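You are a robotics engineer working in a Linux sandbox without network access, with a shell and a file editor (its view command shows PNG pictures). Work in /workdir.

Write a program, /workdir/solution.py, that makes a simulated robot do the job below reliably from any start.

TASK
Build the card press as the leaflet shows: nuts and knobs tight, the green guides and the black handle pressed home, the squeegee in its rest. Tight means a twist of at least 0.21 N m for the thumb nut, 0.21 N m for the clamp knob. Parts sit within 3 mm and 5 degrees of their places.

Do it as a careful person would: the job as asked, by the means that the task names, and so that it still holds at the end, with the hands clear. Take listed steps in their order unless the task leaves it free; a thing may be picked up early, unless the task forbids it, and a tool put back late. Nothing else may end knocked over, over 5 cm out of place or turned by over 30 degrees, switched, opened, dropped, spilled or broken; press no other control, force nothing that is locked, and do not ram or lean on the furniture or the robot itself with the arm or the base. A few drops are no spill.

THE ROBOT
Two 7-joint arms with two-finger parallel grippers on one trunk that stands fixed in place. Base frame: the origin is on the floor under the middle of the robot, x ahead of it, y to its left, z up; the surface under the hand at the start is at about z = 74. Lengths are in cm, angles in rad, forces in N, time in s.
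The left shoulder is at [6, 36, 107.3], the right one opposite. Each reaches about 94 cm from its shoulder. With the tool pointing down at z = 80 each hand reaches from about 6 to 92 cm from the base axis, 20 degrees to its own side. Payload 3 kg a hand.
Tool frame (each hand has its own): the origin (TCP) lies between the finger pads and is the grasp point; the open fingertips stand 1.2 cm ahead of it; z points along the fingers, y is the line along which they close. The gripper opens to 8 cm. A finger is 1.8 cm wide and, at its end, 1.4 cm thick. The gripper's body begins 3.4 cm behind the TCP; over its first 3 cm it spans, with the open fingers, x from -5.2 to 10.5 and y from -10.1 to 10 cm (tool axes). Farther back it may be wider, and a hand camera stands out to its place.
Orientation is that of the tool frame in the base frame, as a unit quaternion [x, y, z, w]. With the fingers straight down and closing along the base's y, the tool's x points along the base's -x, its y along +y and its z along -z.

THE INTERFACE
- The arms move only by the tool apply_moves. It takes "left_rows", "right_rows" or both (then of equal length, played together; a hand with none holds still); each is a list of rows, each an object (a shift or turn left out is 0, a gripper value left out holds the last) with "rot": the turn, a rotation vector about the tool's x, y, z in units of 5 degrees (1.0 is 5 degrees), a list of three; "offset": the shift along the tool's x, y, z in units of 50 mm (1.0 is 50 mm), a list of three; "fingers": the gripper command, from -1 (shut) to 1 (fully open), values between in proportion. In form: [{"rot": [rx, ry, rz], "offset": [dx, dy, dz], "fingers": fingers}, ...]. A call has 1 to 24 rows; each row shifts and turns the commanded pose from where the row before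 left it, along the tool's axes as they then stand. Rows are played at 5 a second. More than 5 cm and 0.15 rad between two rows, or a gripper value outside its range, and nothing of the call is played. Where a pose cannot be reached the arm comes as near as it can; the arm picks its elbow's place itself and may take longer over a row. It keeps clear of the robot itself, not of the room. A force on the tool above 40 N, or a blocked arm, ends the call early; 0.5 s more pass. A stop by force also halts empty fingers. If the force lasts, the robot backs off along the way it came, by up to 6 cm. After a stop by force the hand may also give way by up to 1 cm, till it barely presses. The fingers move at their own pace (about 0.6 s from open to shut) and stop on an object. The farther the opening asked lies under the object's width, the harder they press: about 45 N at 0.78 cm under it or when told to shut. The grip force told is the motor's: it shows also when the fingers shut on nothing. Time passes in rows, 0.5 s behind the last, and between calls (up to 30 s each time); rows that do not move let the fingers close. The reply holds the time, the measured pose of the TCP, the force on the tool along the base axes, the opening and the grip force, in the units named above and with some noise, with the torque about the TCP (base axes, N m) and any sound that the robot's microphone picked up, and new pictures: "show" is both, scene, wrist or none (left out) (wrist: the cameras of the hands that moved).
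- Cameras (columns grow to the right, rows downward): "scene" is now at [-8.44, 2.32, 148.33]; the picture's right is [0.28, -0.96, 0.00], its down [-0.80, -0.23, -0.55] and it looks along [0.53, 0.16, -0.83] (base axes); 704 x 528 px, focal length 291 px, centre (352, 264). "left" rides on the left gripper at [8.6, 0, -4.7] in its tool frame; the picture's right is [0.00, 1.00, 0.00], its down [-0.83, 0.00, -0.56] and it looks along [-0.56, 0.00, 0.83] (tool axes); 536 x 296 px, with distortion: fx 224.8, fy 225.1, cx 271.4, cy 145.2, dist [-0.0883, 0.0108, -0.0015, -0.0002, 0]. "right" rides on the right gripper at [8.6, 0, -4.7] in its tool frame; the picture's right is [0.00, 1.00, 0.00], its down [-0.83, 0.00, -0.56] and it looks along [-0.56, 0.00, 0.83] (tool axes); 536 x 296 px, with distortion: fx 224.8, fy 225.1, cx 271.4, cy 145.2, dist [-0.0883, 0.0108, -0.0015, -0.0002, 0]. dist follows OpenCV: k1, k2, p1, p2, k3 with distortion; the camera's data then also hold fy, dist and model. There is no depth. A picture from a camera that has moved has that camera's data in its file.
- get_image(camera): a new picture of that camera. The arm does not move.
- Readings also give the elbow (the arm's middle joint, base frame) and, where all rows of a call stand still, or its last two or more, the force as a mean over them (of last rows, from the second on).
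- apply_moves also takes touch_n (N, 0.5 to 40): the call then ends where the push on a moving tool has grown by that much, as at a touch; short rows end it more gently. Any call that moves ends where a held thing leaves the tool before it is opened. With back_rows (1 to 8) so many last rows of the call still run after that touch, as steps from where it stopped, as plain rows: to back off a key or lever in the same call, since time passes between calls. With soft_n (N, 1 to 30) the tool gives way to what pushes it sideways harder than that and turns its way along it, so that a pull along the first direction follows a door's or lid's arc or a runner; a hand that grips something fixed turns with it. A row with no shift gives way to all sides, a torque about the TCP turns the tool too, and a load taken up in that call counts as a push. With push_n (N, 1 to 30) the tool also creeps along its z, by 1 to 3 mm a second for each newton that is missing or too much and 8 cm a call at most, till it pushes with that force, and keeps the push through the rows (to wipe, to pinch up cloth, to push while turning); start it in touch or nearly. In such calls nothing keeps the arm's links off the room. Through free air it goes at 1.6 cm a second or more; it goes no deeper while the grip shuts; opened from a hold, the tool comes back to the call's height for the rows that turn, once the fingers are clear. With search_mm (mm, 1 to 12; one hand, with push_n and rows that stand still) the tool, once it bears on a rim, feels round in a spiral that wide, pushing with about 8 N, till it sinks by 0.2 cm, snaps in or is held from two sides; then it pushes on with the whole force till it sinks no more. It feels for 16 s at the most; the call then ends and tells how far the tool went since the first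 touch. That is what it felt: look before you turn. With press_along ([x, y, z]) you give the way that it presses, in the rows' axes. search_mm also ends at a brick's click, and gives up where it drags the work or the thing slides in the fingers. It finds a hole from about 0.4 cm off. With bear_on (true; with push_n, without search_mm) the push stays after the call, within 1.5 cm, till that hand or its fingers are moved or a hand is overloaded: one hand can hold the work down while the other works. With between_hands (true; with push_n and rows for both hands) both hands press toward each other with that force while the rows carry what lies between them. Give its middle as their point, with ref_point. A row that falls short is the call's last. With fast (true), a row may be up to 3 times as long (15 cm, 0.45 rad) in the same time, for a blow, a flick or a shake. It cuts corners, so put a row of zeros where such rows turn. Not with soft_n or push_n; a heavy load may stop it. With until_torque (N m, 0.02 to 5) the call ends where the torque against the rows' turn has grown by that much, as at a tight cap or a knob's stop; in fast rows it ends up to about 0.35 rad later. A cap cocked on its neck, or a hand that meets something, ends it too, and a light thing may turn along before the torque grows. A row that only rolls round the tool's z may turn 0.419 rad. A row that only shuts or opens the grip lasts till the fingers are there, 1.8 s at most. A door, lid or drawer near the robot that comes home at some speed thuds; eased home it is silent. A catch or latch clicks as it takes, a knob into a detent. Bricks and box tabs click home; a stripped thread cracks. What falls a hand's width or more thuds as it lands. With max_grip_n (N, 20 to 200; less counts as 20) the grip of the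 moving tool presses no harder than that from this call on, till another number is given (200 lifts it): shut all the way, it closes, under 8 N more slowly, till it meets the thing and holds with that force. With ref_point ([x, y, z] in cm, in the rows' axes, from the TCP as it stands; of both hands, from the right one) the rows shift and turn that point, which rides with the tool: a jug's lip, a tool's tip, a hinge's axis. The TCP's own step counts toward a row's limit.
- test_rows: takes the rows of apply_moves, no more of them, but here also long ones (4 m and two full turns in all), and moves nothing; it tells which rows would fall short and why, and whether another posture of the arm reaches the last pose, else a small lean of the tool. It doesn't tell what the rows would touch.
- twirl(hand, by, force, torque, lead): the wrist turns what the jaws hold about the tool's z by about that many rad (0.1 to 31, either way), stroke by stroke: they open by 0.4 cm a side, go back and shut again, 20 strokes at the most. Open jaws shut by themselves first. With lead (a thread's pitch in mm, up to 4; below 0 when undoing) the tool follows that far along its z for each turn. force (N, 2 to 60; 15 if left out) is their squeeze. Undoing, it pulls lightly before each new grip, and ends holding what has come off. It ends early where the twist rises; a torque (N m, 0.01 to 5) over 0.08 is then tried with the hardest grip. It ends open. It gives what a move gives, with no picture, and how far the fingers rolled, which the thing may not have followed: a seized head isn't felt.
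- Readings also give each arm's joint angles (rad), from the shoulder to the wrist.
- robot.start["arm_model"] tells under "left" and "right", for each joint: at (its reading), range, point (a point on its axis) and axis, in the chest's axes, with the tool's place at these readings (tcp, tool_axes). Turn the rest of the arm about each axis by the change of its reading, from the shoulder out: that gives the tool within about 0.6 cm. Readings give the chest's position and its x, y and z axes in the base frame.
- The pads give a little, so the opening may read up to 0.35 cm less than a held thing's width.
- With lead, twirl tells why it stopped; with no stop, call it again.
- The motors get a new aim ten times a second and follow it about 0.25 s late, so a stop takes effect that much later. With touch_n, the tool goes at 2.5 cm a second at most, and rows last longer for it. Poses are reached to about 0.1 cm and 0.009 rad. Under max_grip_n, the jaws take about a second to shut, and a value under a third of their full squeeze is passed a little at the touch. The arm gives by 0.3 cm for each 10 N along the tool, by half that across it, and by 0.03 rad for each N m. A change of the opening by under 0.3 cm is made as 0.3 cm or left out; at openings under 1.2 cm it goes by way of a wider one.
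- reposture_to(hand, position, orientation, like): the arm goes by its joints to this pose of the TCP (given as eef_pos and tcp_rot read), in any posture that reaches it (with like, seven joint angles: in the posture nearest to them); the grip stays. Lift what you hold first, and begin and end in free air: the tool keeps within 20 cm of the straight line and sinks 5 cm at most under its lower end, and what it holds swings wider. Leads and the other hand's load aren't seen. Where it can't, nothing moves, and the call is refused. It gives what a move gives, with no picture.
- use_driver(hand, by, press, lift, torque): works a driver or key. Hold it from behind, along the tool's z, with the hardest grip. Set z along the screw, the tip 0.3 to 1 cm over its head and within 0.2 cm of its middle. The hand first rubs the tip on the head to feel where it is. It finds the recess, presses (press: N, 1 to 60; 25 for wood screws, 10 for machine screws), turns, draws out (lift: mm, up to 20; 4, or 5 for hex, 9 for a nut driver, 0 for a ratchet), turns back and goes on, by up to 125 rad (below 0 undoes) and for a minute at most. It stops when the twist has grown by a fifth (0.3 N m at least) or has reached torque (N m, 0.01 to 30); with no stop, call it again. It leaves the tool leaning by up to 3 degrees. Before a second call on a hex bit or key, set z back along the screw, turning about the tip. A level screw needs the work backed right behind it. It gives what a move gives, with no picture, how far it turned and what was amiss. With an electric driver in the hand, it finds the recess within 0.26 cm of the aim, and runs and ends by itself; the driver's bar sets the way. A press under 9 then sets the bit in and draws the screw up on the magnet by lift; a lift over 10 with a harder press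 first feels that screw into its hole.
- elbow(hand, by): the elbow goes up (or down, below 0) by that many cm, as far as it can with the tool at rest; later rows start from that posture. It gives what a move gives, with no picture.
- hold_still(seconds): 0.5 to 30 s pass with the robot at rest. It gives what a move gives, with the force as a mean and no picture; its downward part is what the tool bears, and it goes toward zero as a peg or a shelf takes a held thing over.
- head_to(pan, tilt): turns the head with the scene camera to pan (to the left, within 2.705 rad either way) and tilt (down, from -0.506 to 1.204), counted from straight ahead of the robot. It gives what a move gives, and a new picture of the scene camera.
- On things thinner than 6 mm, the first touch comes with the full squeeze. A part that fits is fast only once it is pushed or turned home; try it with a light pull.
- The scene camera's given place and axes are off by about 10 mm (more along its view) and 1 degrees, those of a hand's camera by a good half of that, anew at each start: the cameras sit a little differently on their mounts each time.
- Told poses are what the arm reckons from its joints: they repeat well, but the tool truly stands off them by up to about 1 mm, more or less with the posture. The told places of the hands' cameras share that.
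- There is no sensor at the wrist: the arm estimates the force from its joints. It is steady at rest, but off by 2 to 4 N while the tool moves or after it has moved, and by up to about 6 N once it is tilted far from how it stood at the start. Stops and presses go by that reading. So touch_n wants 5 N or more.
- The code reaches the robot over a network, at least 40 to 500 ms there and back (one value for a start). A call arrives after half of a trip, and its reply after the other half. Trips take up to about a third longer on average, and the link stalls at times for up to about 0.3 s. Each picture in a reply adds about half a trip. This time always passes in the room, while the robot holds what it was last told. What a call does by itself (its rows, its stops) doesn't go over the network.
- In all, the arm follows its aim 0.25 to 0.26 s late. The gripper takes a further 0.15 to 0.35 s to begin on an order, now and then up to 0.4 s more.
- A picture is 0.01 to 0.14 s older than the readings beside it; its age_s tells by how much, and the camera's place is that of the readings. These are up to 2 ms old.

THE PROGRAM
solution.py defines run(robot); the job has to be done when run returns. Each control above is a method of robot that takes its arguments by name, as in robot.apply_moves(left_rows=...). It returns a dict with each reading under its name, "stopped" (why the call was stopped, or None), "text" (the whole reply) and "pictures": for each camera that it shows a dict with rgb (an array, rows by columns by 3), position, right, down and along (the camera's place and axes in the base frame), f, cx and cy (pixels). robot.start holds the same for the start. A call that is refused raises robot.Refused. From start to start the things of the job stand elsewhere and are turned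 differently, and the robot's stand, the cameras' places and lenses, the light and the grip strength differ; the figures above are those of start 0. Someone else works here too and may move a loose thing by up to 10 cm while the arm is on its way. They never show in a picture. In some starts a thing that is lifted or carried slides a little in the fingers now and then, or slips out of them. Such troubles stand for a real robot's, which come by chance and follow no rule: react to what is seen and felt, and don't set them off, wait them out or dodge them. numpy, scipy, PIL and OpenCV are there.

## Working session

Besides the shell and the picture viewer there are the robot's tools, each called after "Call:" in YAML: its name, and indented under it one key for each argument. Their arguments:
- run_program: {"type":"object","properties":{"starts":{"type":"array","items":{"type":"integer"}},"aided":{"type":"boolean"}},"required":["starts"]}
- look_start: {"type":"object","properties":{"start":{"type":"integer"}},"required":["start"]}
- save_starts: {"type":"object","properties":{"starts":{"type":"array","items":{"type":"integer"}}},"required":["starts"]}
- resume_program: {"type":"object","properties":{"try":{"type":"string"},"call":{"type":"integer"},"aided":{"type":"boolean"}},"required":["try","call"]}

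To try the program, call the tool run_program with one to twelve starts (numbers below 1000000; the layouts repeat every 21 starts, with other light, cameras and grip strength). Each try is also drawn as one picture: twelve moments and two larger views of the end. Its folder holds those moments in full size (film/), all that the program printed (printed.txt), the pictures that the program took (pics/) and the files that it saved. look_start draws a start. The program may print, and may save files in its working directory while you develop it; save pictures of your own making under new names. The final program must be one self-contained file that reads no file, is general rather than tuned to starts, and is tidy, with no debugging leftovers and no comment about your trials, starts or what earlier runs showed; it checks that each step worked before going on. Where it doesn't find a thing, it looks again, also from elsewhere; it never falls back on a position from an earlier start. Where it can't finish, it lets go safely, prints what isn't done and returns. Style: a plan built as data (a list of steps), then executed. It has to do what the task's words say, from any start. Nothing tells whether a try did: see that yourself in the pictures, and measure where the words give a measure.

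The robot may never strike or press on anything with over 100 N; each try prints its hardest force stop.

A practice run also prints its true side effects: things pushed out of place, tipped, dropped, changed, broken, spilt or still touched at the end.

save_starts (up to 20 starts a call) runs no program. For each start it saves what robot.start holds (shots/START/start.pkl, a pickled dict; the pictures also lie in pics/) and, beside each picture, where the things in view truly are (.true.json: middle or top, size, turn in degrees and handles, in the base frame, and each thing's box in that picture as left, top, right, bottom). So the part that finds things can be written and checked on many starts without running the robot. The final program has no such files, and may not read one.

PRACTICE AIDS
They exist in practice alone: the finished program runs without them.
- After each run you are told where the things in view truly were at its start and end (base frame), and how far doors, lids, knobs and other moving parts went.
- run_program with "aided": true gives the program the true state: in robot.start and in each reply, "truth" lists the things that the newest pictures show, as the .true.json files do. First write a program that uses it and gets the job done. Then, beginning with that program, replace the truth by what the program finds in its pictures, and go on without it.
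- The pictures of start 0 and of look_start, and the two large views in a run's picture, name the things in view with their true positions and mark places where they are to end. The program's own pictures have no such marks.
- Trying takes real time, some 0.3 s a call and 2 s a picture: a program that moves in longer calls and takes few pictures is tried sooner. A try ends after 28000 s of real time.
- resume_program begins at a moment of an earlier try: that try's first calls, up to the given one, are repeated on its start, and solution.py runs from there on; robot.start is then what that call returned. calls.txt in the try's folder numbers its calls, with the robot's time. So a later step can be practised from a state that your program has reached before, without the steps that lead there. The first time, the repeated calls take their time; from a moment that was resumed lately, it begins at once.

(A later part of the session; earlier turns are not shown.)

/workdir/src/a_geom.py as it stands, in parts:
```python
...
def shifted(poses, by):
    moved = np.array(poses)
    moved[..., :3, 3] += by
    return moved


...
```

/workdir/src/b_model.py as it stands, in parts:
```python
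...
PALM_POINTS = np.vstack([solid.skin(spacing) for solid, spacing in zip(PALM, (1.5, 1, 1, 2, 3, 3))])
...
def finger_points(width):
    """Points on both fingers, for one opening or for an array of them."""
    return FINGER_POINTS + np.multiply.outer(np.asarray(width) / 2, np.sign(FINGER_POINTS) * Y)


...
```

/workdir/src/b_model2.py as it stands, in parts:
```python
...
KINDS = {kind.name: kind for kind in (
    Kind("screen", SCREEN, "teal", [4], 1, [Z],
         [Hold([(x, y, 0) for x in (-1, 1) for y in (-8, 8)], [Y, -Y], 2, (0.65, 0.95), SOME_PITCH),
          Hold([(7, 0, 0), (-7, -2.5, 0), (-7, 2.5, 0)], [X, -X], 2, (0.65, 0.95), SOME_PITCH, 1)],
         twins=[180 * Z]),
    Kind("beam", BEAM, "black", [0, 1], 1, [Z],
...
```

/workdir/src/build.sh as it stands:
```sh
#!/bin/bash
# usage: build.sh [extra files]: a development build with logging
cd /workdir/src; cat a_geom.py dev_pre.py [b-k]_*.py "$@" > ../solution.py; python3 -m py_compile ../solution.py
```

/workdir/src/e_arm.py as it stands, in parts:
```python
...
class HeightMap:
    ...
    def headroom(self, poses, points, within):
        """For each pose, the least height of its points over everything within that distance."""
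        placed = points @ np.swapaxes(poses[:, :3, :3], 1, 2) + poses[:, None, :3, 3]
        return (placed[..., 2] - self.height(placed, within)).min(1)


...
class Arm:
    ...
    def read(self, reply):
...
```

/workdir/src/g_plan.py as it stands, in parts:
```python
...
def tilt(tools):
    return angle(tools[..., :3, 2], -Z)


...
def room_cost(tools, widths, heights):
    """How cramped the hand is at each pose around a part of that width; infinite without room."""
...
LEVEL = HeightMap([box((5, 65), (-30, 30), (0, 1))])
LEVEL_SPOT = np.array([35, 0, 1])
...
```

```bash
cd /workdir/src && cat e_arm.py f_world.py
```

```text
# ---------------------------------------------------------------- room for the hands

class HeightMap:
    """How high things stand over each spot of the table."""

    CELL, LOW, CELLS = 0.15, np.array([5.0, -90.0]), (800, 1400)

    def __init__(self, solids, under=None):
        self.tops = np.zeros(self.CELLS, np.float32) if under is None else under.tops.copy()
        self.widened = {0: self.tops}
        for solid in solids:
            low, high = self.cells(solid.corners.min(0)), self.cells(solid.corners.max(0)) + 1
            window = np.s_[low[0]:high[0], low[1]:high[1]]
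            spots = np.moveaxis(np.mgrid[window], 0, -1) * self.CELL + self.LOW
            rise = np.where(abs(solid.normals[:, 2]) < 1e-6, 1e-6, solid.normals[:, 2])
            levels = (solid.offsets - spots @ solid.normals[:, :2].T) / rise
            top, bottom = levels[..., rise > 0].min(-1), levels[..., rise < 0].max(-1)
            self.tops[window] = np.maximum(self.tops[window], np.where(top >= bottom, top, 0))

    def cells(self, points):
        cells = np.rint((points[..., :2] - self.LOW) / self.CELL).astype(np.int32)
        return np.clip(cells, 0, np.array(self.CELLS, np.int32) - 1)

    def height(self, points, within=0):
        """The highest top within that distance of each point."""
        if within not in self.widened:
            size = 2 * round(within / self.CELL) + 1
            form = cv2.MORPH_ELLIPSE if within < 2 else cv2.MORPH_RECT
            self.widened[within] = cv2.dilate(self.tops, cv2.getStructuringElement(form, (size, size)))
        cells = self.cells(points)
        return self.widened[within][cells[..., 0], cells[..., 1]]

    def headroom(self, poses, points, within):
        """For each pose, the least height of its points over everything within that distance."""
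        placed = points @ np.swapaxes(poses[:, :3, :3], 1, 2) + poses[:, None, :3, 3]
        return (placed[..., 2] - self.height(placed, within)).min(1)


# ---------------------------------------------------------------- the arms

def glide(start, end, twist=None):
    """Poses along the straight way; with a twist, the tool rolls by that much as its axis swings."""
    shares = np.linspace(0, 1, 25)[:, None]
    if twist is None:
        rots = start[:3, :3] @ turn(shares * difference(start, end)[3:])
    else:
        lean = turn_vector(swing(start[:3, 2], end[:3, 2]))
        rots = turn(shares * lean) @ start[:3, :3] @ turn(shares * twist * Z)
    spots = start[:3, 3] + shares * (end[:3, 3] - start[:3, 3])
    return np.array([pose(spot, rot) for spot, rot in zip(spots, rots)])


def paced(way, speed):
    """One pose a row along the way, setting off and arriving gently. speed is in cm a second."""
    steps = np.array([difference(a, b) for a, b in zip(way, way[1:])])
    rows = np.r_[0, np.cumsum(np.maximum(length(steps[:, :3]) * 5 / speed, length(steps[:, 3:]) / 8) + 1e-6)]
    for count in itertools.count(1):
        strides = np.minimum(1, np.minimum(np.arange(count) + 1, count - np.arange(count)) * 8 / speed)
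        if strides.sum() >= rows[-1]:
            break
    marks = np.interp(np.cumsum(strides) * rows[-1] / strides.sum(), rows, np.arange(len(way)))
    legs = np.minimum(marks.astype(int), len(steps) - 1)
    return [nudged(way[leg], steps[leg] * (mark - leg)) for leg, mark in zip(legs, marks)]


@dataclass
class Postures:
    """For each of some tool poses: the strain of the best posture (infinite out of reach), its
    wrist and elbow, and the bearing of the wrist about the tool's axis."""
    strain: np.ndarray
    wrist: np.ndarray
    elbow: np.ndarray
    bearing: np.ndarray


class Arm:
    """One arm: what it was told, what it reads, what it holds, and its camera."""

    UPPER, FORE, TOOL, CRANK = 32.66, 39.28, 20.7, 8.8
    UPPER_KINK, FORE_KINK = np.radians([14.63, 12.13])

    def __init__(self, robot, hand):
        self.robot, self.hand = robot, hand
        self.side = 1 if hand == "left" else -1
        model = robot.start["arm_model"][hand]
        self.shoulder = np.add(model["point"][0], robot.start["chest position"])
        self.limits = np.degrees(model["range"])
        self.rest_joints = list(model["at"])
        self.correction, self.white = np.eye(4), np.full(3, 180.0)
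        self.mounts = []
        self.load = self.grip = None
        self.read(robot.start)
        self.aim = self.pose

    def read(self, reply):
        def reading(name):
            return np.array(reply[f"{self.hand}_{name}"], float)
        self.pose = pose(reading("eef_pos"), Rotation.from_quat(reading("tcp_rot")).as_matrix())
        self.force, self.torque = reading("ft_force"), reading("ft_torque")
        self.width, self.squeeze = float(reading("grip_width")), float(reading("gripper_force"))
        self.joints, self.elbow = np.degrees(reading("joint angles")), reading("elbow")
        self.stopped, self.text = reply["stopped"], reply["text"]
        picture = reply.get("pictures", {}).get(self.hand)
        if picture:
            self.mounts.append(inverse(self.pose) @ camera_pose(picture))
            mean = np.mean(self.mounts, 0)
            self.mount = pose(mean[:3, 3], Rotation.from_matrix(mean[:3, :3]).as_matrix())
            self.pose = camera_pose(picture) @ inverse(self.mount)
            fingers = [solid.moved(self.pose) for solid in finger_solids(self.width, 0.15)]
            self.view = View(picture, self.correction, fingers, self.white)
            dbg_view(self, picture, reply)

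    def call(self, control, **arguments):
        """Run a control that steers the tool by itself, and go on from where it ends."""
        self.read(getattr(self.robot, control)(hand=self.hand, **arguments))
        dbg_call(self, control, arguments)
        self.aim = self.pose

    def play(self, poses, width=None, **options):
        """Move through these poses, one a row. Tells whether the tool got to the last of them."""
        for first in range(0, len(poses), 24):
            rows = []
            for target in poses[first:first + 24]:
                step = difference(self.aim, target) / 5
                rows.append({"offset": step[:3].round(6).tolist(), "rot": step[3:].round(6).tolist()})
                self.aim = target
            if width is not None:
                rows[0]["fingers"] = float(np.clip(width / 4 - 1, -1, 1))
            self.read(self.robot.apply_moves(**{f"{self.hand}_rows": rows}, **options))
            dbg_call(self, len(rows), dict(options, width=width))
            miss = difference(self.aim, self.pose)
            astray = length(miss[:3]) > 0.5 or length(miss[3:]) > 2
            if self.stopped or astray or "push_n" in options or "soft_n" in options:
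                self.aim = self.pose
            if self.stopped or astray:
                return False
        return True

    def move(self, target, speed=10, **options):
        return self.play(paced(glide(self.aim, target), speed), **options)

    def open_to(self, width, **options):
        self.play([self.aim], width, **options)

    def look(self):
        """A picture taken at rest in free air, where the readings also tell how the aim has drifted."""
        self.play([self.aim], show="wrist")
        self.aim = nudged(self.aim, difference(self.aim, self.pose) * np.repeat([0.5, 0.15], 3))
        return self.view

    def postures(self, tools):
        """Solve the arm for each tool pose, trying every bearing of the wrist about the tool's axis."""
        tools = np.asarray(tools, np.float32)
        low, high = self.limits[6]
        last_joint = np.linspace(low + 10, high - 10, 45, dtype=np.float32)
        bearing = np.radians(180 + self.side * last_joint)
        x, y, z, spot = (tools[:, None, :3, k] for k in range(4))
        crank = np.cos(bearing)[:, None] * x + np.sin(bearing)[:, None] * y
        wrist = spot - self.TOOL * z - self.CRANK * crank
        span = length(wrist - self.shoulder)
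        out = (wrist - self.shoulder) / span[..., None]
        aside = unit(np.cross(Z, out))
        up = np.cross(out, aside)

        def corner(a, b, opposite):
            return np.arccos(np.clip((a * a + b * b - opposite ** 2) / (2 * a * b), -1, 1))

        def dot(a, b):
            return np.einsum("...k,...k", a, b)
        fold = np.degrees(np.pi - corner(self.UPPER, self.FORE, span) + self.UPPER_KINK + self.FORE_KINK)
        droop, lift = corner(self.FORE, span, self.UPPER) + self.FORE_KINK, corner(self.UPPER, span, self.FORE)
        hinge = np.cross(crank, z)
        wanted = dot(out, hinge) / np.tan(droop) / (np.hypot(dot(up, hinge), dot(aside, hinge)) + 1e-9)
        swivel = np.arctan2(dot(aside, hinge), dot(up, hinge)) - np.arccos(np.clip(wanted, -1, 1))
        to_elbow = np.cos(swivel)[..., None] * up + np.sin(swivel)[..., None] * aside
        forearm = np.cos(droop)[..., None] * out - np.sin(droop)[..., None] * to_elbow
        bend = np.degrees(np.arctan2(dot(forearm, crank), dot(forearm, z)))
        roll = np.degrees(np.arccos(np.clip(dot(np.cross(to_elbow, out), hinge), -1, 1)))
        swivel = abs(wrap(np.degrees(swivel)))
        strain = ((swivel / 30) ** 2 + (np.maximum(0, fold - 160) / 12) ** 2
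                  + (np.maximum(0, span - 67) / 4) ** 2 + (np.maximum(0, roll - 70) / 40) ** 2
                  + (np.maximum(0, 25 - bend) / 20) ** 2
                  + (np.maximum(0, abs(last_joint - (low + high) / 2) - 125) / 30) ** 2)
        strain[(abs(wanted) > 1) | (swivel > 35) | (fold > self.limits[3, 1] - 1.5) | (span > 71.2)
               | (roll > 125) | (bend < 5) | (bend > 165)] = np.inf
        elbow = self.shoulder + self.UPPER * (np.cos(lift)[..., None] * out + np.sin(lift)[..., None] * to_elbow)
        best = strain.argmin(1)
        chosen = np.arange(len(tools)), best
        return Postures(strain[chosen], wrist[chosen], elbow[chosen], np.degrees(bearing[best]))

    def strain(self, tools, heights):
        """The strain of each tool pose; infinite also where the wrist or forearm has no room."""
        found = self.postures(tools)
        for share in (0, 0.3):
            spots = found.wrist + share * (found.elbow - found.wrist)
            for within, above in ((4.5, 9), (8, 5)):
                found.strain[spots[:, 2] < heights.height(spots, within) + above] = np.inf
        return found.strain

    def twist_to(self, target):
        """The roll on the way to the target that keeps the last joint within its range."""
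        swung = swing(self.aim[:3, 2], target[:3, 2]) @ self.aim[:3, :3]
        twist = turn_vector(swung.T @ target[:3, :3])[2]
        expected = 180 + self.side * self.joints[6] - self.postures([target]).bearing[0]
        return expected + wrap(twist - expected)

    def route(self, target, heights, width):
        """A free way to the target: up, across with all the turning, and down."""
        twist = self.twist_to(target)
        points = [PALM_POINTS, finger_points(self.width), finger_points(width)]
        if self.load:
            points.append(carry(self.grip, self.load.kind.skin))
        points, best = np.vstack(points), (np.inf, None)
        arch = np.sin(np.linspace(0, np.pi, 25))[:, None]
        for bow in ([0, 0, 0], [8, 0, 0], [-8, 0, 0], [16, 0, 0], [-16, 0, 0], [0, 0, 12]):
            way = glide(self.aim, target, twist)
            way[:, :3, 3] += arch * bow
            lack = 1.2 - heights.headroom(way, points, 1.5)
            rise = np.maximum(0, np.minimum(np.maximum.accumulate(lack), np.maximum.accumulate(lack[::-1])[::-1]))
            way[:, 2, 3] += ndimage.uniform_filter1d(ndimage.maximum_filter1d(rise, 9, mode="nearest"), 7, mode="nearest")
            cost = rise.max() + length(np.array(bow)) / 4 + np.minimum(self.strain(way, heights), 60).sum() / 4
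            if cost < best[0]:
                best = cost, [self.aim, *way, target]
            if cost < 6:
                break
        return best[1]

    def travel(self, target, heights, width=None):
        """Go to the target over everything on the table; a width is set on the way."""
        for _ in range(2):
            way = self.route(target, heights, self.width if width is None else width)
            if self.play(paced(way, 16 if self.load else 23), width):
                if self.postures([target]).elbow[0, 2] - self.elbow[2] > 2:
                    self.raise_elbow()
                return
            if self.stopped and "reach" not in self.stopped:
                break
            self.raise_elbow()
        raise Setback(f"the {self.hand} hand did not get there: {self.stopped}")

    def raise_elbow(self):
        try:
            self.call("elbow", by=20)
        except self.robot.Refused:
            pass

    def settle(self, target):
        """Come exactly to a pose close by. The arm ignores very small steps, so it takes a run-up."""
        off = pose(target[:3, 3] + [0.25, 0.25, 0.4], turn([1.4, 1.4, 1.4]) @ target[:3, :3])
        return self.play(paced(glide(self.aim, off), 10) + [target])


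# ---------------------------------------------------------------- the workplace

def rough_base(view):
    """The white base on its dark mat, as the scene camera sees it; None if it is not there."""
    xs, ys, z = np.arange(15, 105, 0.5), np.arange(-60, 90, 0.5), TABLE_HEIGHT - TABLE_TOP
    light = np.log(view.sample(view.project(level_points(xs, ys, z))).min(-1).clip(5))
    match, base = best_match(light, xs, ys, z, (17, 20), lambda x, y: (abs(x) < 14.5) & (abs(y) < 13.5), range(-30, 31, 3))
    dbg('rough base', match, P(base))
    return base if match > 0.55 else None


def guide_hole_pixels(view, base, doubt):
    """Pairs of a guide hole and its place in the view, for a base that may be off by that many cm."""
    grey = view.rgb.mean(2)
    ground = cv2.morphologyEx(grey, cv2.MORPH_CLOSE, np.ones((23, 23), np.uint8))
    _, _, stats, spots = cv2.connectedComponentsWithStats((grey < 0.72 * ground).astype(np.uint8))
    places = view.at_height(spots, base[2, 3])
    expected = np.pi * (0.44 * view.focal[0] / ((places - view.eye) @ view.pose[:3, 2])) ** 2
    round_ = (abs(np.log(stats[:, 4] / expected)) < 0.9) & (stats[:, 4] > 0.55 * stats[:, 2] * stats[:, 3])
    spots, places = spots[round_], places[round_]
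    offsets = places[:, None] - carry(base, GUIDE_HOLES)
    best = []
    for shift in offsets[length(offsets) < doubt]:
        misses = length(offsets - shift)
        pairs = [(hole, spots[column.argmin()]) for hole, column in zip(GUIDE_HOLES, misses.T) if column.min() < 1.5]
        best = max(best, pairs, key=len)
    return best if len(best) >= 3 else []


class Workplace(Scene):
    """The scene, and the two arms that move in it and look at it."""

    def __init__(self, robot):
        super().__init__()
        self.robot = robot
        self.arms = [Arm(robot, hand) for hand in HANDS]

    def other(self, arm):
        return self.arms[arm is self.arms[0]]

    def park(self, arm):
        """Take the arm out to its own side."""
        spot = [arm.shoulder[0] + 34, arm.shoulder[1] + arm.side * 30 + 8, self.table + 30]
        if length(arm.aim[:3, 3] - spot) > 2:
            arm.travel(pose(spot, tool_turn(0)), self.heights())

    def go(self, arm, target, width=None):
        """Send one hand to a pose, after the other has made room."""
        other = self.other(arm)
        nearest = min(arm.side * target[1, 3], arm.side * arm.aim[1, 3])
        if nearest - arm.side * other.aim[1, 3] < 45:
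            self.park(other)
        arm.travel(target, self.heights(), width)

    def viewpoint(self, arm, spot, distance, yaw, pitch):
        """The cost and the tool pose of the view of a spot that comes nearest to the one asked."""
        camera = arm.mount @ arm.correction
        options = np.array(list(itertools.product(range(-180, 180, 15), (-30, -20, -10, 0, 10, 20, 30), (0, 4, 9, 16))))
        rots = turn(np.outer(yaw + options[:, 0], Z)) @ turn(np.outer(options[:, 1], Y)) @ DOWN
        tools = np.array([pose(spot - rot @ carry(camera, Z * (distance + more)), rot)
                          for rot, more in zip(rots, options[:, 2])])
        heights = self.heights()
        cost = abs(options[:, 0]) / 30 + abs(options[:, 1] - pitch) / 15 + options[:, 2] / 3
        cost += arm.strain(tools, heights)
        cost[heights.headroom(tools, np.vstack([PALM_POINTS, finger_points(8)]), 1.5) < 1.2] = np.inf
        return cost.min(), tools[cost.argmin()]

    def look_at(self, arm, spot, distance, yaw, pitch):
        cost, tool = self.viewpoint(arm, spot, distance, yaw, pitch)
        if cost == np.inf:
            raise Setback(f"the {arm.hand} camera cannot see that place")
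        self.go(arm, tool, None if arm.load else 8)
        return arm.look()

    def nearer_arm(self, spot):
        return min(self.arms, key=lambda arm: length(arm.shoulder - spot))

    def find_base(self):
        """Place the base roughly with the scene camera, then by its holes with a hand camera."""
        picture = self.robot.start["pictures"]["scene"]
        for pan in (0.2, 0.6, -0.3, 0.2):
            base = rough_base(View(picture))
            if base is not None:
                self.set_fixtures(base, base @ pose([11, 0, TABLE_TOP]))
                view = self.look_at(self.arms[0], carry(base, [-6, 0, 0]), 28, 0, 10)
                holes = guide_hole_pixels(view, base, 12)
                if holes:
                    base = shifted(base, np.mean([view.at_height(pixel, base[2, 3])[0] - carry(base, hole)
                                                  for hole, pixel in holes], 0))
                    return self.set_fixtures(base, base @ pose([16, 0, TABLE_TOP]))
            for arm in self.arms:
                arm.move(pose(arm.shoulder + [36, 20 * arm.side, 5], DOWN), 20)
            picture = self.robot.head_to(pan=pan, tilt=0.9)["pictures"]["scene"]
        raise Setback("the base of the press is not to be seen")

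    def calibrate(self):
        """Look at the base from several sides and then at the whole table; solve for the base's pose,
        and for how each camera sits and what it sees as white. Gives the views of the table."""
        shots, face = [], level_points(np.arange(-9, 7), np.arange(-11, 12), 0).reshape(-1, 3)
        for arm in self.arms:
            whites = []
            for yaw, pitch, distance, x in ((0, 0, 27, -3), (-40, 10, 21, -6), (0, 30, 22, -5), (40, -20, 20, -7),
                                            (80, 30, 20, -6), (130, 0, 21, -6)):
                view = self.look_at(arm, carry(self.base, [x, 0, 0]), distance, -arm.side * yaw, pitch)
                shots.append((arm, view, guide_hole_pixels(view, self.base, 4.5)))
                points = carry(self.base, face)
                whites.extend(view.sample(view.project(points)[None])[0][view.shows(points)])
            arm.white = np.median(whites, 0)
        if any(sum(bool(holes) for taker, _, holes in shots if taker is arm) < 3 for arm in self.arms):
            raise Setback("the holes of the base are not to be seen")
        self.solve_cameras(shots)
        survey = self.survey()
        self.solve_cameras(shots + [(arm, view, guide_hole_pixels(view, self.base, 0.6)) for arm, view in survey])
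        return [view for _, view in survey]

    def survey(self, shift=0):
        """Views from above of the whole table, each with the arm that took it."""
        shots = []
        for arm, columns in zip(self.arms[::-1], ((-10, -26, -42), (42, 26, 10))):
            for number, y in enumerate(columns):
                for x in (-14, 2, 18)[::1 - 2 * (number % 2)]:
                    spot = carry(self.base, [x + shift, y + arm.side * shift, MAT_TOP])
                    shots.append((arm, self.look_at(arm, spot, 27, 0, 20)))
        return shots

    def solve_cameras(self, shots):
        state = [arm.correction for arm in self.arms] + [self.base]

        def apply(step):
            moved = [nudged(matrix, part) for matrix, part in zip(state, step.reshape(3, 6))]
            for arm, view, _ in shots:
                view.pose = view.told @ moved[self.arms.index(arm)]
            return moved

        def hole_misses(step):
            base = apply(step)[2]
            return np.concatenate([view.project(carry(base, hole)) - pixel
                                   for _, view, holes in shots for hole, pixel in holes])

        def edge_misses(step):
            base = apply(step)[2]
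            return np.concatenate([trace.misses(base) for trace in traces])
        spread = np.r_[np.full(15, 2.0), 1e-4, 1e-4, 3]
        for scale in (20, 5, 1.5, 1):
            state = apply(robust_step(hole_misses, 1.0, scale, np.zeros(18), spread))
        for reach in (3, 2, 1.5):
            traces = [Trace(view, BASE, state[2], reach) for _, view, _ in shots]
            weights = np.concatenate([t.weights * (1 + 3 * BASE.marked[t.index]) for t in traces])
            state = apply(robust_step(edge_misses, weights, 0.5 * reach, np.zeros(18), spread))
        dbg('calibrated', P(state[2]), [len(h) for _, _, h in shots], [round(float(edge_score(BASE, state[2], [v])), 2) for _, v, _ in shots], difference(np.eye(4), state[0]), difference(np.eye(4), state[1]))
        if edge_score(BASE, state[2], [view for _, view, _ in shots]) < 0.45:
            raise Setback("the pictures of the base do not agree")
        for arm, correction in zip(self.arms, state):
            arm.correction = correction
        self.set_fixtures(state[2], state[2] @ inverse(self.base) @ self.leaflet)

    def take_stock(self, overview, floors, least=0.2):
        """Look in an overview for all loose parts whose places are not known."""
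        for kind in KINDS.values():
            missing = [part for part in self.parts if part.kind is kind and part.pose is None
                       and all(arm.load is not part for arm in self.arms)]
            if missing:
                for part, (score, at) in zip(missing, self.search(kind, overview, floors, len(missing))):
                    dbg('found', kind.name, score, P(at))
                    if score > least:
                        part.pose = at

    def find(self, part):
        """Look for a lost part around where it was last, then all over the table, then from elsewhere."""
        floors = self.table + np.array([0.6, -TABLE_TOP, 1.8 - TABLE_TOP])
        if part.pose is None and part.last_seen is not None:
            spot = np.r_[part.last_seen[:2], floors[1]]
            arm = self.nearer_arm(spot)
            views = [self.look_at(arm, spot + [x, y, 0], 24, 0, 20) for x, y in ((-7, -7), (-7, 7), (7, 7), (7, -7))]
            self.take_stock(Overview(views, spot - 22, spot + 22), floors, 0.25 if part.kind.vivid else 0.42)
            part.last_seen = None
        for shift in (4, -4):
            if part.pose is None:
                self.take_stock(self.overview([view for _, view in self.survey(shift)]), floors)
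        if part.pose is None:
            raise Setback(f"a {part.kind.name} is not to be seen")

    def measure(self, part, views):
        """Fit a part anew to close views. If the newest does not show it there, its place is unknown again."""
        kind, others = part.kind, self.solids(part)
        guesses = [part.pose] + (hull_guesses(kind, part.pose[:3, 3], views, others) if kind.vivid else [])
        score, at = self.best_fit(kind, guesses, views, others)
        dbg_measure(self, part, score, at, views, others)
        if score < 0.25 or rating(kind, at, views[-1:], others) < 0.5 * score:
            part.pose, part.last_seen = None, part.pose[:3, 3]
            raise Setback(f"the {kind.name} is not where it was")
        part.pose = at

    def inspect(self, arm, part, yaw):
        """Measure a part from two sides of this yaw of the tool. Gives the views."""
        spot = carry(part.pose, part.kind.middle)
        yaws = sorted((yaw - 50, yaw + 50), key=lambda turned: abs(wrap(turned - heading(-arm.aim[:3, 0]))))
        views = [self.look_at(arm, spot, 11 + part.kind.shape.radius, turned, 0) for turned in yaws]
        self.measure(part, views)
        return views
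```

```bash
cd /workdir/src && cat g_plan.py dev_pre.py p1.py f1.py off.py x_data.py
```

```text
# ---------------------------------------------------------------- choosing grasps

STEEPEST = 58
REGRASP = 12


def tilt(tools):
    return angle(tools[..., :3, 2], -Z)


def way_up(tools):
    """The direction nearest to straight up that keeps a part between the fingers."""
    return unit(Z - tools[..., :3, 1] * tools[..., 2:3, 1])


def room_cost(tools, widths, heights):
    """How cramped the hand is at each pose around a part of that width; infinite without room."""
    widths = np.broadcast_to(widths, len(tools))
    cost = np.where(tilt(tools) < STEEPEST, (tilt(tools) / 25) ** 2 + tilt(tools) / 25, np.inf)
    checks = [(0, 0.7, 0.15, 0.07, np.inf), (0, None, 0.45, 0.25, np.inf), (0, 0, 0, 0.07, np.inf),
              (1.5, 0.7, 0.15, 0.07, np.inf), (0, 1.4, 0.45, 0.07, 1.5), (0, None, 1.5, 0.6, 1.5)]
    for lift, opening, within, needed, penalty in checks:
        left = np.flatnonzero(cost < np.inf)
        points = PALM_POINTS if opening is None else finger_points(widths[left] + opening)
        room = heights.headroom(shifted(tools[left], lift * way_up(tools[left])), points, within)
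        cost[left[room < needed]] += penalty
    return cost


def pose_cost(arms, tools, widths, heights):
    """For each arm, the cost of working at each tool pose and of coming down to it."""
    room = room_cost(tools, widths, heights)
    free = np.flatnonzero(room < np.inf)
    costs = np.tile(room, (len(arms), 1))
    for arm, cost in zip(arms, costs):
        cost[free] += np.maximum(arm.strain(tools[free], heights), arm.strain(shifted(tools[free], 5 * Z), heights))
    return costs


def grasp_costs(arms, kind, at, heights, allowed=np.s_[:]):
    """By arm and grasp, for a part at this pose: the least cost, and the tool pose that has it."""
    tools = kind.tools(at)
    costs = np.full((len(arms), *tools.shape[:2]), np.inf)
    widths = np.repeat(kind.widths[allowed], tools.shape[1])
    costs[:, allowed] = pose_cost(arms, tools[allowed].reshape(-1, 4, 4), widths, heights).reshape(len(arms), -1, tools.shape[1])
    return costs.min(2), tools[np.arange(len(tools)), costs.argmin(2)]


LEVEL = HeightMap([box((5, 65), (-30, 30), (0, 1))])
LEVEL_SPOT = np.array([35, 0, 1])


def release(kind, grip, width, up):
    """The cost and the tool pose for letting go of a held part on a floor at the origin, so that it
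    comes to lie with this direction of it up."""
    ups = kind.symmetries[:, :3, :3] @ unit(up) @ grip[:3, :3].T
    up = ups[ups[:, 2].argmin()]
    lean = angle(up, -Z)
    if lean > STEEPEST + kind.slack:
        return np.inf, None
    slacks = np.linspace(0, min(lean, kind.slack), 3)
    tools = np.array([pose(rot=DOWN @ turn(unit(np.cross(up, -Z)) * (lean - slack))) for slack in slacks])
    tools[:, 2, 3] = -(tools[:, 2, :3] @ carry(grip, kind.shape.corners).T).min(1)
    costs = room_cost(shifted(tools, LEVEL_SPOT), width, LEVEL) + slacks / 4
    return costs.min(), tools[costs.argmin()]


class Handling:
    """The ways to bring a kind of part to its goal: in one grasp, or by setting it down in between
    to turn it over or to change hands."""

    def __init__(self, scene, kind, goal, heights):
        self.scene, self.arms, self.kind, self.goal = scene, scene.arms, kind, goal
        self.direct = grasp_costs(self.arms, kind, goal, heights, kind.fitting)[0]
        arrive = np.array([[release(kind, inverse(grasp), width, up)[0]
                            for grasp, width in zip(kind.grasps, kind.widths)] for up in kind.lies])
        self.leave = []
        for rest in kind.rests:
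            tools = kind.tools(shifted(rest, LEVEL_SPOT))
            upright = tools[np.arange(len(tools)), tilt(tools).argmin(1)]
            self.leave.append(room_cost(upright, kind.widths, LEVEL))
        self.onward = self.direct + kind.costs
        for _ in kind.lies:
            self.from_rest = np.array([(leave + self.onward).min() for leave in self.leave])
            self.onward = np.minimum(self.direct, REGRASP + (arrive + self.from_rest[:, None]).min(0)) + kind.costs

    def first_grasp(self, at, heights):
        """The cost, the arm, the tool pose and the width of the best grasp of a part at this pose."""
        costs, tools = grasp_costs(self.arms, self.kind, at, heights, self.onward.min(0) < np.inf)
        costs += self.onward
        arm, grasp = np.unravel_index(costs.argmin(), costs.shape)
        dbg_plan(self, arm, grasp, costs, tools, at)
        return costs.min(), self.arms[arm], tools[arm, grasp], self.kind.widths[grasp]

    def goal_tool(self, arm):
        """The best tool pose that puts the held part at its goal; None if this grip will not do."""
        if self.kind.axial and angle(arm.grip[:3, 2], -Z) > 8:
            return None
        spins = np.array([pose(rot=turn(Z * spin)) for spin in range(0, 360, 10)])
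        tools = self.goal @ (spins if self.kind.axial else self.kind.symmetries) @ inverse(arm.grip)
        costs = pose_cost([arm], shifted(tools, 0.1 * Z), arm.width, self.scene.heights())[0]
        return tools[costs.argmin()] if costs.min() < np.inf else None

    def free_spots(self, heights):
        """Some level spots with room around them, spread over the mat and the base."""
        scene, radius = self.scene, self.kind.shape.radius
        grid = carry(scene.base, level_points(np.arange(-10, 13, 2), np.arange(-40, 41, 2), 0).reshape(-1, 3))
        disc = np.vstack([circle(r, 0, 36) for r in np.linspace(0, radius + 2, 20)])
        tops = heights.height(grid[:, None] + disc, 0.45)
        grid[:, 2] = tops.max(1)
        holes = length(grid[:, None] - carry(scene.base, GUIDE_HOLES)).min(1)
        grid = grid[(np.ptp(tops, axis=1) < 0.1) & (holes > 3.5) & (grid[:, 2] < scene.ground.height(grid) + 0.1)]
        crowding = np.maximum(0, heights.height(grid[:, None] + 2.2 * disc) - grid[:, 2:]).mean(1)
        spots = []
        for spot in grid[np.argsort(crowding + abs(grid[:, 1]) / 200)]:
            if all(length(spot - other) > 7 for other in spots):
                spots.append(spot)
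        return spots[:16]

    def resting_place(self, arm):
        """Where to set the held part down so that a better grasp can follow: the tool pose."""
        kind, heights = self.kind, self.scene.heights()
        places = np.array([pose(spot, turn(Z * yaw)) for spot in self.free_spots(heights) for yaw in range(0, 360, 30)])
        options = []
        for up, leave, onward in zip(kind.lies, self.leave, self.from_rest):
            cost, tool = release(kind, arm.grip, arm.width, up)
            if cost < np.inf and len(places):
                options.append((cost + min(onward, 99), tool, up, leave))
        for _, tool, up, leave in sorted(options, key=lambda option: option[0]):
            costs = pose_cost([arm], places @ tool, arm.width, heights)[0]
            held = tool @ arm.grip
            ups = kind.symmetries[:, :3, :3] @ up @ held[:3, :3].T
            lying = pose(kind.resting(up)[:3, 3] + held[:3, 3] * [1, 1, 0], swing(ups[ups[:, 2].argmax()], Z) @ held[:3, :3])
            likely = np.argsort(leave + self.onward.min(0))[:4]
            tried = [number for number in np.argsort(costs)[:60] if costs[number] < np.inf]
            totals = [costs[number] + min(99, (grasp_costs(self.arms, kind, places[number] @ lying, heights, likely)[0]
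                                               + self.onward).min()) for number in tried]
            if tried:
                dbg('rest', up, min(totals), P(places[tried[np.argmin(totals)]] @ lying))
                return places[tried[np.argmin(totals)]] @ tool
        raise Setback(f"there is no room to set the {kind.name} down")


import pickle as _pk, time as _tm, os as _os
np.set_printoptions(precision=2, suppress=True, linewidth=220)
_D = dict(n=0, calls=0, t0=_tm.time(), clock=0, log=None, truth={})
def dbg(*a):
    if _D['log'] is None: _D['log'] = open('log.txt', 'w', buffering=1) if __name__ != '__main__' and not _os.environ.get('OFFLINE') else __import__('sys').stdout
    print('[%d %.0f %.0f]' % (_D['calls'], _D['clock'], _tm.time() - _D['t0']), *[round(float(x), 2) if isinstance(x, (float, np.floating)) else x for x in a], file=_D['log'])
def dbg_view(arm, picture, reply):
    if _os.environ.get('OFFLINE'): return
    _os.makedirs('views', exist_ok=True)
    arm.view.n = _D['n']
    p = dict(picture); p['png'] = cv2.imencode('.png', p.pop('rgb'))[1]
    _pk.dump(dict(picture=p, hand=arm.hand, tool=arm.pose, width=arm.width, correction=arm.correction, truth=reply.get('truth'), mount=arm.mount), open('views/%03d.pkl' % _D['n'], 'wb'))
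    _D['n'] += 1
def dbg_call(arm, what, options):
    _D['calls'] += 1
    lines = arm.text.split('\n')
    for l in lines:
        if l.startswith('clock'): _D['clock'] = float(l.split(':')[1])
    extra = [l for l in lines if not l.startswith(('clock', 'left_', 'right_', 'chest', 'head', 'left joints', 'right joints'))]
    dbg('   ', arm.hand[0], what, {k: round(float(v), 2) if isinstance(v, float) else v for k, v in options.items() if v is not None and k != 'show'} or '', 'v%d' % (_D['n'] - 1) if 'show' in options else '', arm.pose[:3, 3], 'e', arm.pose[:3, 3] - arm.aim[:3, 3], turn_vector(arm.pose @ inverse(arm.aim)).round(1), 'F', arm.force.round(0), 'T', arm.torque, 'w', arm.width, round(arm.squeeze), *extra)
def dbg_save(name, data):
    if not _os.environ.get('OFFLINE'): _pk.dump(data, open(name + '.pkl', 'wb'))
def P(at):
    return '%s tilt %.1f/%.0f yaw %.1f' % (at[:3, 3], angle(at[:3, 2], Z), heading(at[:3, 2]), heading(at[:3, 0]))
_ALT = []
def dbg_alt(score, at):
    if _os.environ.get('OFFLINE'): _ALT.append((score, at))
def dbg_plan(h, arm, grasp, costs, tools, at):
    g = h.kind.grasps[grasp]
    dbg('plan', h.kind.name, P(at), '->', HANDS[arm], 'cost %.1f direct %.1f' % (costs.min(), h.direct[arm, grasp]), 'grasp', g[:3, 3], 'off %.0f w %.1f' % (angle(g[:3, 2], -Z), h.kind.widths[grasp]), 'tooltilt %.0f yaw %.0f' % (tilt(tools[arm, grasp]), heading(-tools[arm, grasp][:3, 0])))
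_FITS = []
def dbg_fit(label, kind, at, views, score):
    if at is not None:
        _FITS.append((label, kind.name, at, [v.n for v in views], score, _D['calls'])); dbg_save('fits', _FITS)
def dbg_measure(w, part, score, at, views, others):
    dbg_fit('measure', part.kind, at if at is not None else part.pose, views, score)
    if at is None: return dbg('measure', part.kind.name, 'nothing')
    dbg('measure', part.kind.name, score, np.array([rating(part.kind, at, [v], others) for v in views]), P(at), 'moved', (at - part.pose)[:3, 3], 'mid', carry(at, part.kind.middle))
from off import *
import solution, time
GOALS = dict(block=[pose([10.5, s * 10.5, .97]) for s in (1, -1)], beam=[pose([9.2, 0, 1.0])], cover=[pose([10.5, s * 10.5, 2.39]) for s in (1, -1)], nut=[pose([12.6, s * 10.5, 3.83]) for s in (1, -1)],
  guide=[pose(h + [0, 0, .2]) for h in GUIDE_HOLES], screen=[pose([-.9, 0, 1.2])], bar=[pose([7.9, 0, 2.44], turn(Z * 90))], knob=[pose([7.9, s * 5.5, 4.08]) for s in (1, -1)], handle=[pose([-7.9, 0, 4])], squeegee=[pose([-12.5, 0, 3.7])])
class Fake:
    def __init__(s, k): s.start = pickle.load(open('/workdir/shots/%d/start.pkl' % k, 'rb'))
def work(k):
    t0 = time.time(); out = []
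    if not VERBOSE: solution.dbg = lambda *a: 0
    base, leaf, found = pickle.load(open('/workdir/v/layout%d.pkl' % k, 'rb'))
    w = Workplace(Fake(k)); w.set_fixtures(base, leaf); w.parts = [Part(KINDS[n], a) for n, a, _ in found]
    for p in w.parts:
        s = w.settled(p.kind, p.pose)
        if angle(s[:3, 2], p.pose[:3, 2]) < 4 and p.kind.name != 'squeegee': p.pose = s
    for name, goals in GOALS.items():
        for goal in goals:
            kind = KINDS[name]; H = Handling(w, kind, base @ goal, w.heights())
            part = min([p for p in w.parts if p.kind is kind and not p.seated], key=lambda p: H.first_grasp(p.pose, w.heights(p))[0]); txt = ''
            for n in range(5):
                cost, arm, tool, width = H.first_grasp(part.pose, w.heights(part))
                if cost == np.inf: txt += '!!NOGRASP(%s d%.0f)' % (P(inverse(base) @ part.pose), H.direct.min()); break
                txt += '%s%.0f' % (arm.hand[0].upper(), tilt(tool)); arm.grip = inverse(tool) @ part.pose; arm.width = width; part.pose = None
                if H.goal_tool(arm) is not None: break
                try: t = H.resting_place(arm)
                except Setback: txt += '!!NOREST'; break
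                txt += '>%.0f,' % tilt(t); part.pose = w.settled(kind, t @ arm.grip)
            else: txt += '!!LOOP'
            part.pose = base @ goal; part.seated = True; out.append(name[:2] + ':' + txt)
    return '%d (%.0fs) ' % (k, time.time() - t0) + ' '.join(out)
if __name__ == '__main__':
    VERBOSE = len(sys.argv) == 2
    from multiprocessing import Pool
    for o in Pool(2).imap(work, list(map(int, sys.argv[1:])) or list(RUNS)): print(o)
from m1 import *
NAMES = dict(screen='small screen', beam='hinge beam', bar='clamp bar', squeegee='card squeegee', block='bearing block', nut='thumb nut', knob='clamp knob', guide='screen guide', cover='bearing cover', handle='lifting handle')
COUNT = dict(screen=1, beam=1, bar=1, squeegee=1, block=2, nut=2, knob=2, guide=4, cover=2, handle=1)
def nearest(views, spot, n=5):
    vs = [v for v in views if v.shows(spot[None])[0]]
    return sorted(vs, key=lambda v: length(v.eye - spot))[:n]
def work(k):
    t0 = time.time()
    base, corr, V = loadrun(RUNS[k]); whiten(base, V); T = truth(V); views = V[14:]
    import solution
    S = Scene(); S.set_fixtures(base, base @ pose([15, 0, TABLE_TOP])); ov = S.overview(views); solution.dbg = lambda *a: 0; S.find_leaflet(ov); l2 = S.leaflet
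    out = ['== %d leaflet %s score %.2f' % (k, P(inverse(base) @ l2), edge_score(Shape([LEAFLET], spacing=1), l2, views, S.fixtures[:-1]))]
    ims = []; found = []
    for name, kind in KINDS.items():
        t1 = time.time(); solution._ALT.clear(); solids = S.solids()
        keep = S.search(kind, ov, [S.table + 0.6], COUNT[name])
        if len(keep) < COUNT[name]: out.append('!! missing ' + name)
        for n, (sc, at) in enumerate(keep[:COUNT[name] + 1]):
            vs = nearest(views, at[:3, 3])
            second = sorted([round(s, 2) for s, a in solution._ALT if length((a - at)[:3, 3]) < 2 and (angle(a[:3, 2], at[:3, 2]) > 20 or kind.fold == 1 and angle(a[:3, 0], at[:3, 0]) > 20)])[-1:]
            c = carry(at, (kind.shape.corners.min(0) + kind.shape.corners.max(0)) / 2)
            t = min([t for t in T if t['name'] == NAMES[name]], key=lambda t: length(c - t['centre']), default=dict(centre=c))
            tilt = angle(at[:3, 2], Z); err = length(c - t['centre']); dt = tilt - t.get('tilt', 0)
            bad = n < COUNT[name] and (err > 0.45 or abs(dt) > 8 or sc < 0.4 or second and second[0] > sc - .05) or n == COUNT[name] and sc > 0.38
            if bad or VERBOSE: out.append('%s %s %d sc %.2f %s col %.2f err %s tilt %.0f/%s %.1fs' % ('!!' if bad else '  ', name, n, sc, [float(x) for x in second], colour_score(kind, at, vs, solids), c - t['centre'], tilt, t.get('tilt'), time.time() - t1))
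            if bad: ims.append(tag(crop(vs[0], kind.shape, at, 160), '%d %s%d %.2f' % (k, name, n, sc)))
            if n < COUNT[name]: found.append((name, at, sc))
        S.parts += [Part(kind, r[1]) for r in keep[:COUNT[name]]]
    out[0] += ' %.0fs' % (time.time() - t0)
    pickle.dump((base, l2, found), open('/workdir/v/layout%d.pkl' % k, 'wb'))
    return out, ims
if __name__ == '__main__':
    VERBOSE = len(sys.argv) == 2
    from multiprocessing import Pool
    ims = []
    for out, i in Pool(2).imap(work, list(map(int, sys.argv[1:])) or list(RUNS)):
        print('\n'.join(out)); ims += i
    if ims: grid(ims[:60], 10, 'a')
import os, sys, pickle, glob, json
os.environ['OFFLINE']='1'
sys.path.insert(0,'/workdir')
from solution import *
def loadview(run, n, corr=None):
    d = pickle.load(open('/workdir/runs/%s/views/%03d.pkl' % (run, n), 'rb'))
    p = dict(d['picture']); p['rgb'] = cv2.imdecode(p['png'], 1)
    c = d['correction'] if corr is None else corr[HANDS.index(d['hand'])]
    v = View(p, c, [s.moved(d['tool']) for s in finger_solids(d['width'], 0.15)])
    v.raw = p['rgb']; v.tool = d['tool']; v.hand = d['hand']; v.truth = d['truth']; v.n = n; v.width = d['width']; v.mount = d['mount']
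    return v
def loadrun(run):
    base, corr = pickle.load(open('/workdir/runs/%s/base.pkl' % run, 'rb'))[:2]
    n = len(glob.glob('/workdir/runs/%s/views/*.pkl' % run))
    return base, corr, [loadview(run, k, corr) for k in range(n)]
def grid(ims, cols, name=None):
    h = max(i.shape[0] for i in ims); w = max(i.shape[1] for i in ims)
    rows = -(-len(ims) // cols); out = np.zeros((rows * h, cols * w, 3), np.uint8)
    for k, i in enumerate(ims):
        i = np.clip(i, 0, 255).astype(np.uint8)
        if i.ndim == 2: i = np.dstack([i] * 3)
        out[k // cols * h:k // cols * h + i.shape[0], k % cols * w:k % cols * w + i.shape[1]] = i
    if name: cv2.imwrite('/workdir/v/%s.png' % name, out[..., ::-1])
    return out
def tag(im, text, at=(3, 14), col=(255, 255, 0)):
    im = np.ascontiguousarray(np.clip(im, 0, 255).astype(np.uint8))
    cv2.putText(im, str(text), at, 0, 0.45, (0, 0, 0), 3); cv2.putText(im, str(text), at, 0, 0.45, col, 1); return im
def draw(im, view, shape, at, s=1, col=(255, 0, 255), origin=(0, 0)):
    index, _ = shape.seen_from(carry(inverse(at), view.eye))
    pts = carry(at, shape.points[index]); pts = pts[view.shows(pts)] if len(pts) else pts
    for x, y in (view.project(pts) - origin + 0.5) * s:
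        cv2.circle(im, (int(x), int(y)), 0 if s < 3 else 1, col, -1)
    return im
def crop(view, shape, at, size=200, col=(255, 0, 255), more=()):
    px = view.project(carry(at, shape.corners)); c = (px.min(0) + px.max(0)) / 2; r = int(max((px.max(0) - px.min(0)).max() * 0.7, 12))
    o = c.astype(int) - r; s = size / (2 * r)
    im = cv2.warpAffine(view.raw, np.array([[s, 0, (0.5 - o[0]) * s - .5], [0, s, (0.5 - o[1]) * s - .5]]), (size, size), flags=cv2.INTER_CUBIC)
    for sh, a, cl in [(shape, at, col), *more]: draw(im, view, sh, a, s, cl, o)
    return im
RUNS = {k: ('009_start%d' if k < 12 else '010_start%d') % k for k in range(21) if k not in (12, 17)}
def truth(views):
    out = {}
    for v in views:
        for t in v.truth or []: out[(t['name'], tuple(t['centre']))] = t
    return list(out.values())

def run(robot):
    w = World(robot); w.find_base(); w.calibrate()
    dbg_save('base', (w.base, [a.correction for a in w.arms]))
    L, R = w.arms
    for arm, ys in ((R, (-10, -26, -42)), (L, (42, 26, 10))):
        for k, y in enumerate(ys):
            for x in (-11, 3, 17)[::1 - 2 * (k % 2)]:
                w.look_at(arm, carry(w.base, [x, y, -2]), 27, 0, 20)
    print('real', round(_tm.time() - _D['t0']))
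```

View /workdir/start0/pics/000_scene.png

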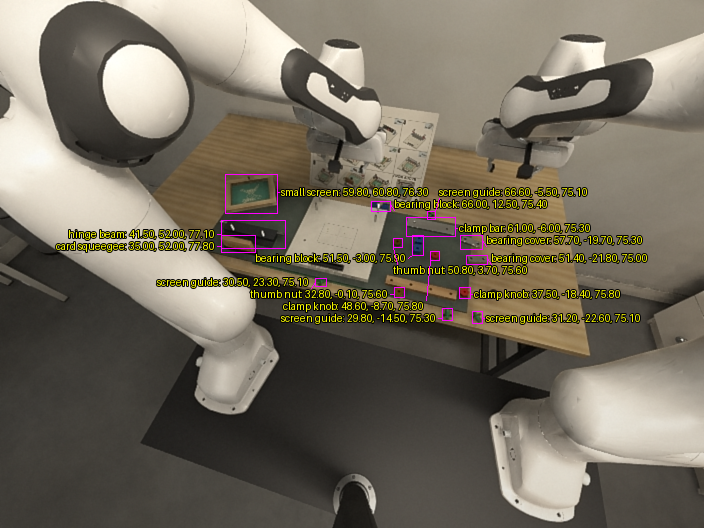

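```bash
cd /workdir/src && export OMP_NUM_THREADS=1 OPENBLAS_NUM_THREADS=1 && ./build.sh && cat > p2.py <<'E'
from off import *
k = KINDS['guide']
print(len(k.grasps), k.fitting.sum())
for rest in k.rests:
    tools = k.tools(shifted(rest, LEVEL_SPOT))
    for g in np.flatnonzero(k.fitting):
        for s in range(0,24,2):
            t = tools[g, s][None]
            print(s, 'tilt %.0f' % tilt(t)[0], 'xz %.2f' % t[0,2,0], 'tcp z %.2f' % (t[0,2,3]-1), [round(float(LEVEL.headroom(t, p, 0)[0]),2) for p in (finger_points(k.widths[g]), finger_points(k.widths[g]+.7), PALM_POINTS)])
E
python3 p2.py
```

```text
73 1
0 tilt 48 xz -0.74 tcp z 2.13 [0.66, 0.66, -1.62]
2 tilt 48 xz -0.64 tcp z 2.13 [-0.03, -0.16, -1.35]
4 tilt 48 xz -0.37 tcp z 2.13 [-0.35, -0.58, -2.9]
6 tilt 48 xz -0.00 tcp z 2.13 [-0.23, -0.49, -3.18]
8 tilt 48 xz 0.37 tcp z 2.13 [-0.35, -0.58, -2.9]
10 tilt 48 xz 0.64 tcp z 2.13 [-0.03, -0.16, -0.67]
12 tilt 48 xz 0.74 tcp z 2.13 [0.66, 0.66, 1.0]
14 tilt 48 xz 0.64 tcp z 2.13 [-0.03, -0.16, -0.67]
16 tilt 48 xz 0.37 tcp z 2.13 [-0.35, -0.58, -2.9]
18 tilt 48 xz 0.00 tcp z 2.13 [-0.23, -0.49, -3.18]
20 tilt 48 xz -0.37 tcp z 2.13 [-0.35, -0.58, -2.9]
22 tilt 48 xz -0.64 tcp z 2.13 [-0.03, -0.16, -1.35]
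0 tilt 114 xz -0.91 tcp z 0.63 [-1.71, -1.71, -15.87]
2 tilt 114 xz -0.79 tcp z 0.63 [-3.13, -3.29, -15.87]
4 tilt 114 xz -0.46 tcp z 0.63 [-3.92, -4.19, -15.87]
6 tilt 114 xz -0.00 tcp z 0.63 [-3.85, -4.17, -15.87]
8 tilt 114 xz 0.46 tcp z 0.63 [-3.92, -4.19, -15.87]
10 tilt 114 xz 0.79 tcp z 0.63 [-3.13, -3.29, -15.87]
12 tilt 114 xz 0.91 tcp z 0.63 [-1.71, -1.71, -15.87]
14 tilt 114 xz 0.79 tcp z 0.63 [-3.13, -3.29, -15.87]
16 tilt 114 xz 0.46 tcp z 0.63 [-3.92, -4.19, -15.87]
18 tilt 114 xz 0.00 tcp z 0.63 [-3.85, -4.17, -15.87]
20 tilt 114 xz -0.46 tcp z 0.63 [-3.92, -4.19, -15.87]
22 tilt 114 xz -0.79 tcp z 0.63 [-3.13, -3.29, -15.87]
```

```bash
cd /workdir/src && export OMP_NUM_THREADS=1 OPENBLAS_NUM_THREADS=1 && python3 - <<'E'
import re
s=open('g_plan.py').read()
s=s.replace('''            upright = tools[np.arange(len(tools)), tilt(tools).argmin(1)]
            self.leave.append(room_cost(upright, kind.widths, LEVEL))
''','''            widths = np.repeat(kind.widths, tools.shape[1])
            self.leave.append(room_cost(tools.reshape(-1, 4, 4), widths, LEVEL).reshape(len(tools), -1).min(1))
''')
open('g_plan.py','w').write(s)
E
./build.sh; time python3 p1.py 0 1 2 3 | cut -c1-900
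```

```text
0 (9s) bl:L0 bl:R1 be:!!NOGRASP([-5.91 29.01 -1.02] tilt 0.0/172 yaw 0.0 d0) co:L0 co:L10 nu:L0 nu:L0 gu:L2>2,L48 gu:L44>22,R48 gu:R15>6,L44>22,R48 gu:!!NOGRASP([ 18.46 -28.64  -1.64] tilt 114.0/153 yaw -27.4 d0) sc:L0 ba:L0 kn:L0 kn:L0 ha:L0 sq:L1
1 (9s) bl:L0 bl:L0 be:L0 co:L0 co:R0 nu:L0 nu:L0 gu:R26!!NOREST gu:R44>22,R48 gu:!!NOGRASP([-14.75 -44.99  -1.64] tilt 114.0/147 yaw -32.6 d0) gu:!!NOGRASP([-13.78 -40.53  -0.89] tilt 114.0/135 yaw -44.6 d0) sc:L0 ba:R0 kn:L19 kn:R30>46,R30>46,L0 ha:R0 sq:L1
2 (8s) bl:L0 bl:L0 be:!!NOGRASP([-6.01 29.01 -1.02] tilt 0.0/150 yaw 0.1 d0) co:L0 co:R0 nu:L0 nu:L0 gu:R44>22,R48 gu:R34>32,R48 gu:!!NOGRASP([ -9.91 -44.34  -1.64] tilt 114.0/172 yaw 25.7 d0) gu:!!NOGRASP([ -4.63 -44.99  -1.64] tilt 114.0/130 yaw -49.8 d0) sc:L0 ba:L0 kn:R0 kn:L0 ha:L0 sq:R11
3 (8s) bl:L0 bl:L0 be:!!NOGRASP([-5.76 28.97 -1.02] tilt 0.0/-91 yaw -0.1 d0) co:L0 co:R0 nu:L0 nu:L45 gu:R44>22,R48 gu:L44>22,R48 gu:L24>42,R48 gu:!!NOGRASP([ 18.76 -25.51  -1.64] tilt 114.0/-25 yaw 155.5 d0) sc:L0 ba:R0 kn:R0 kn:R0 ha:L0 sq:L1
real	0m17.862s
user	0m33.720s
sys	0m0.255s
```

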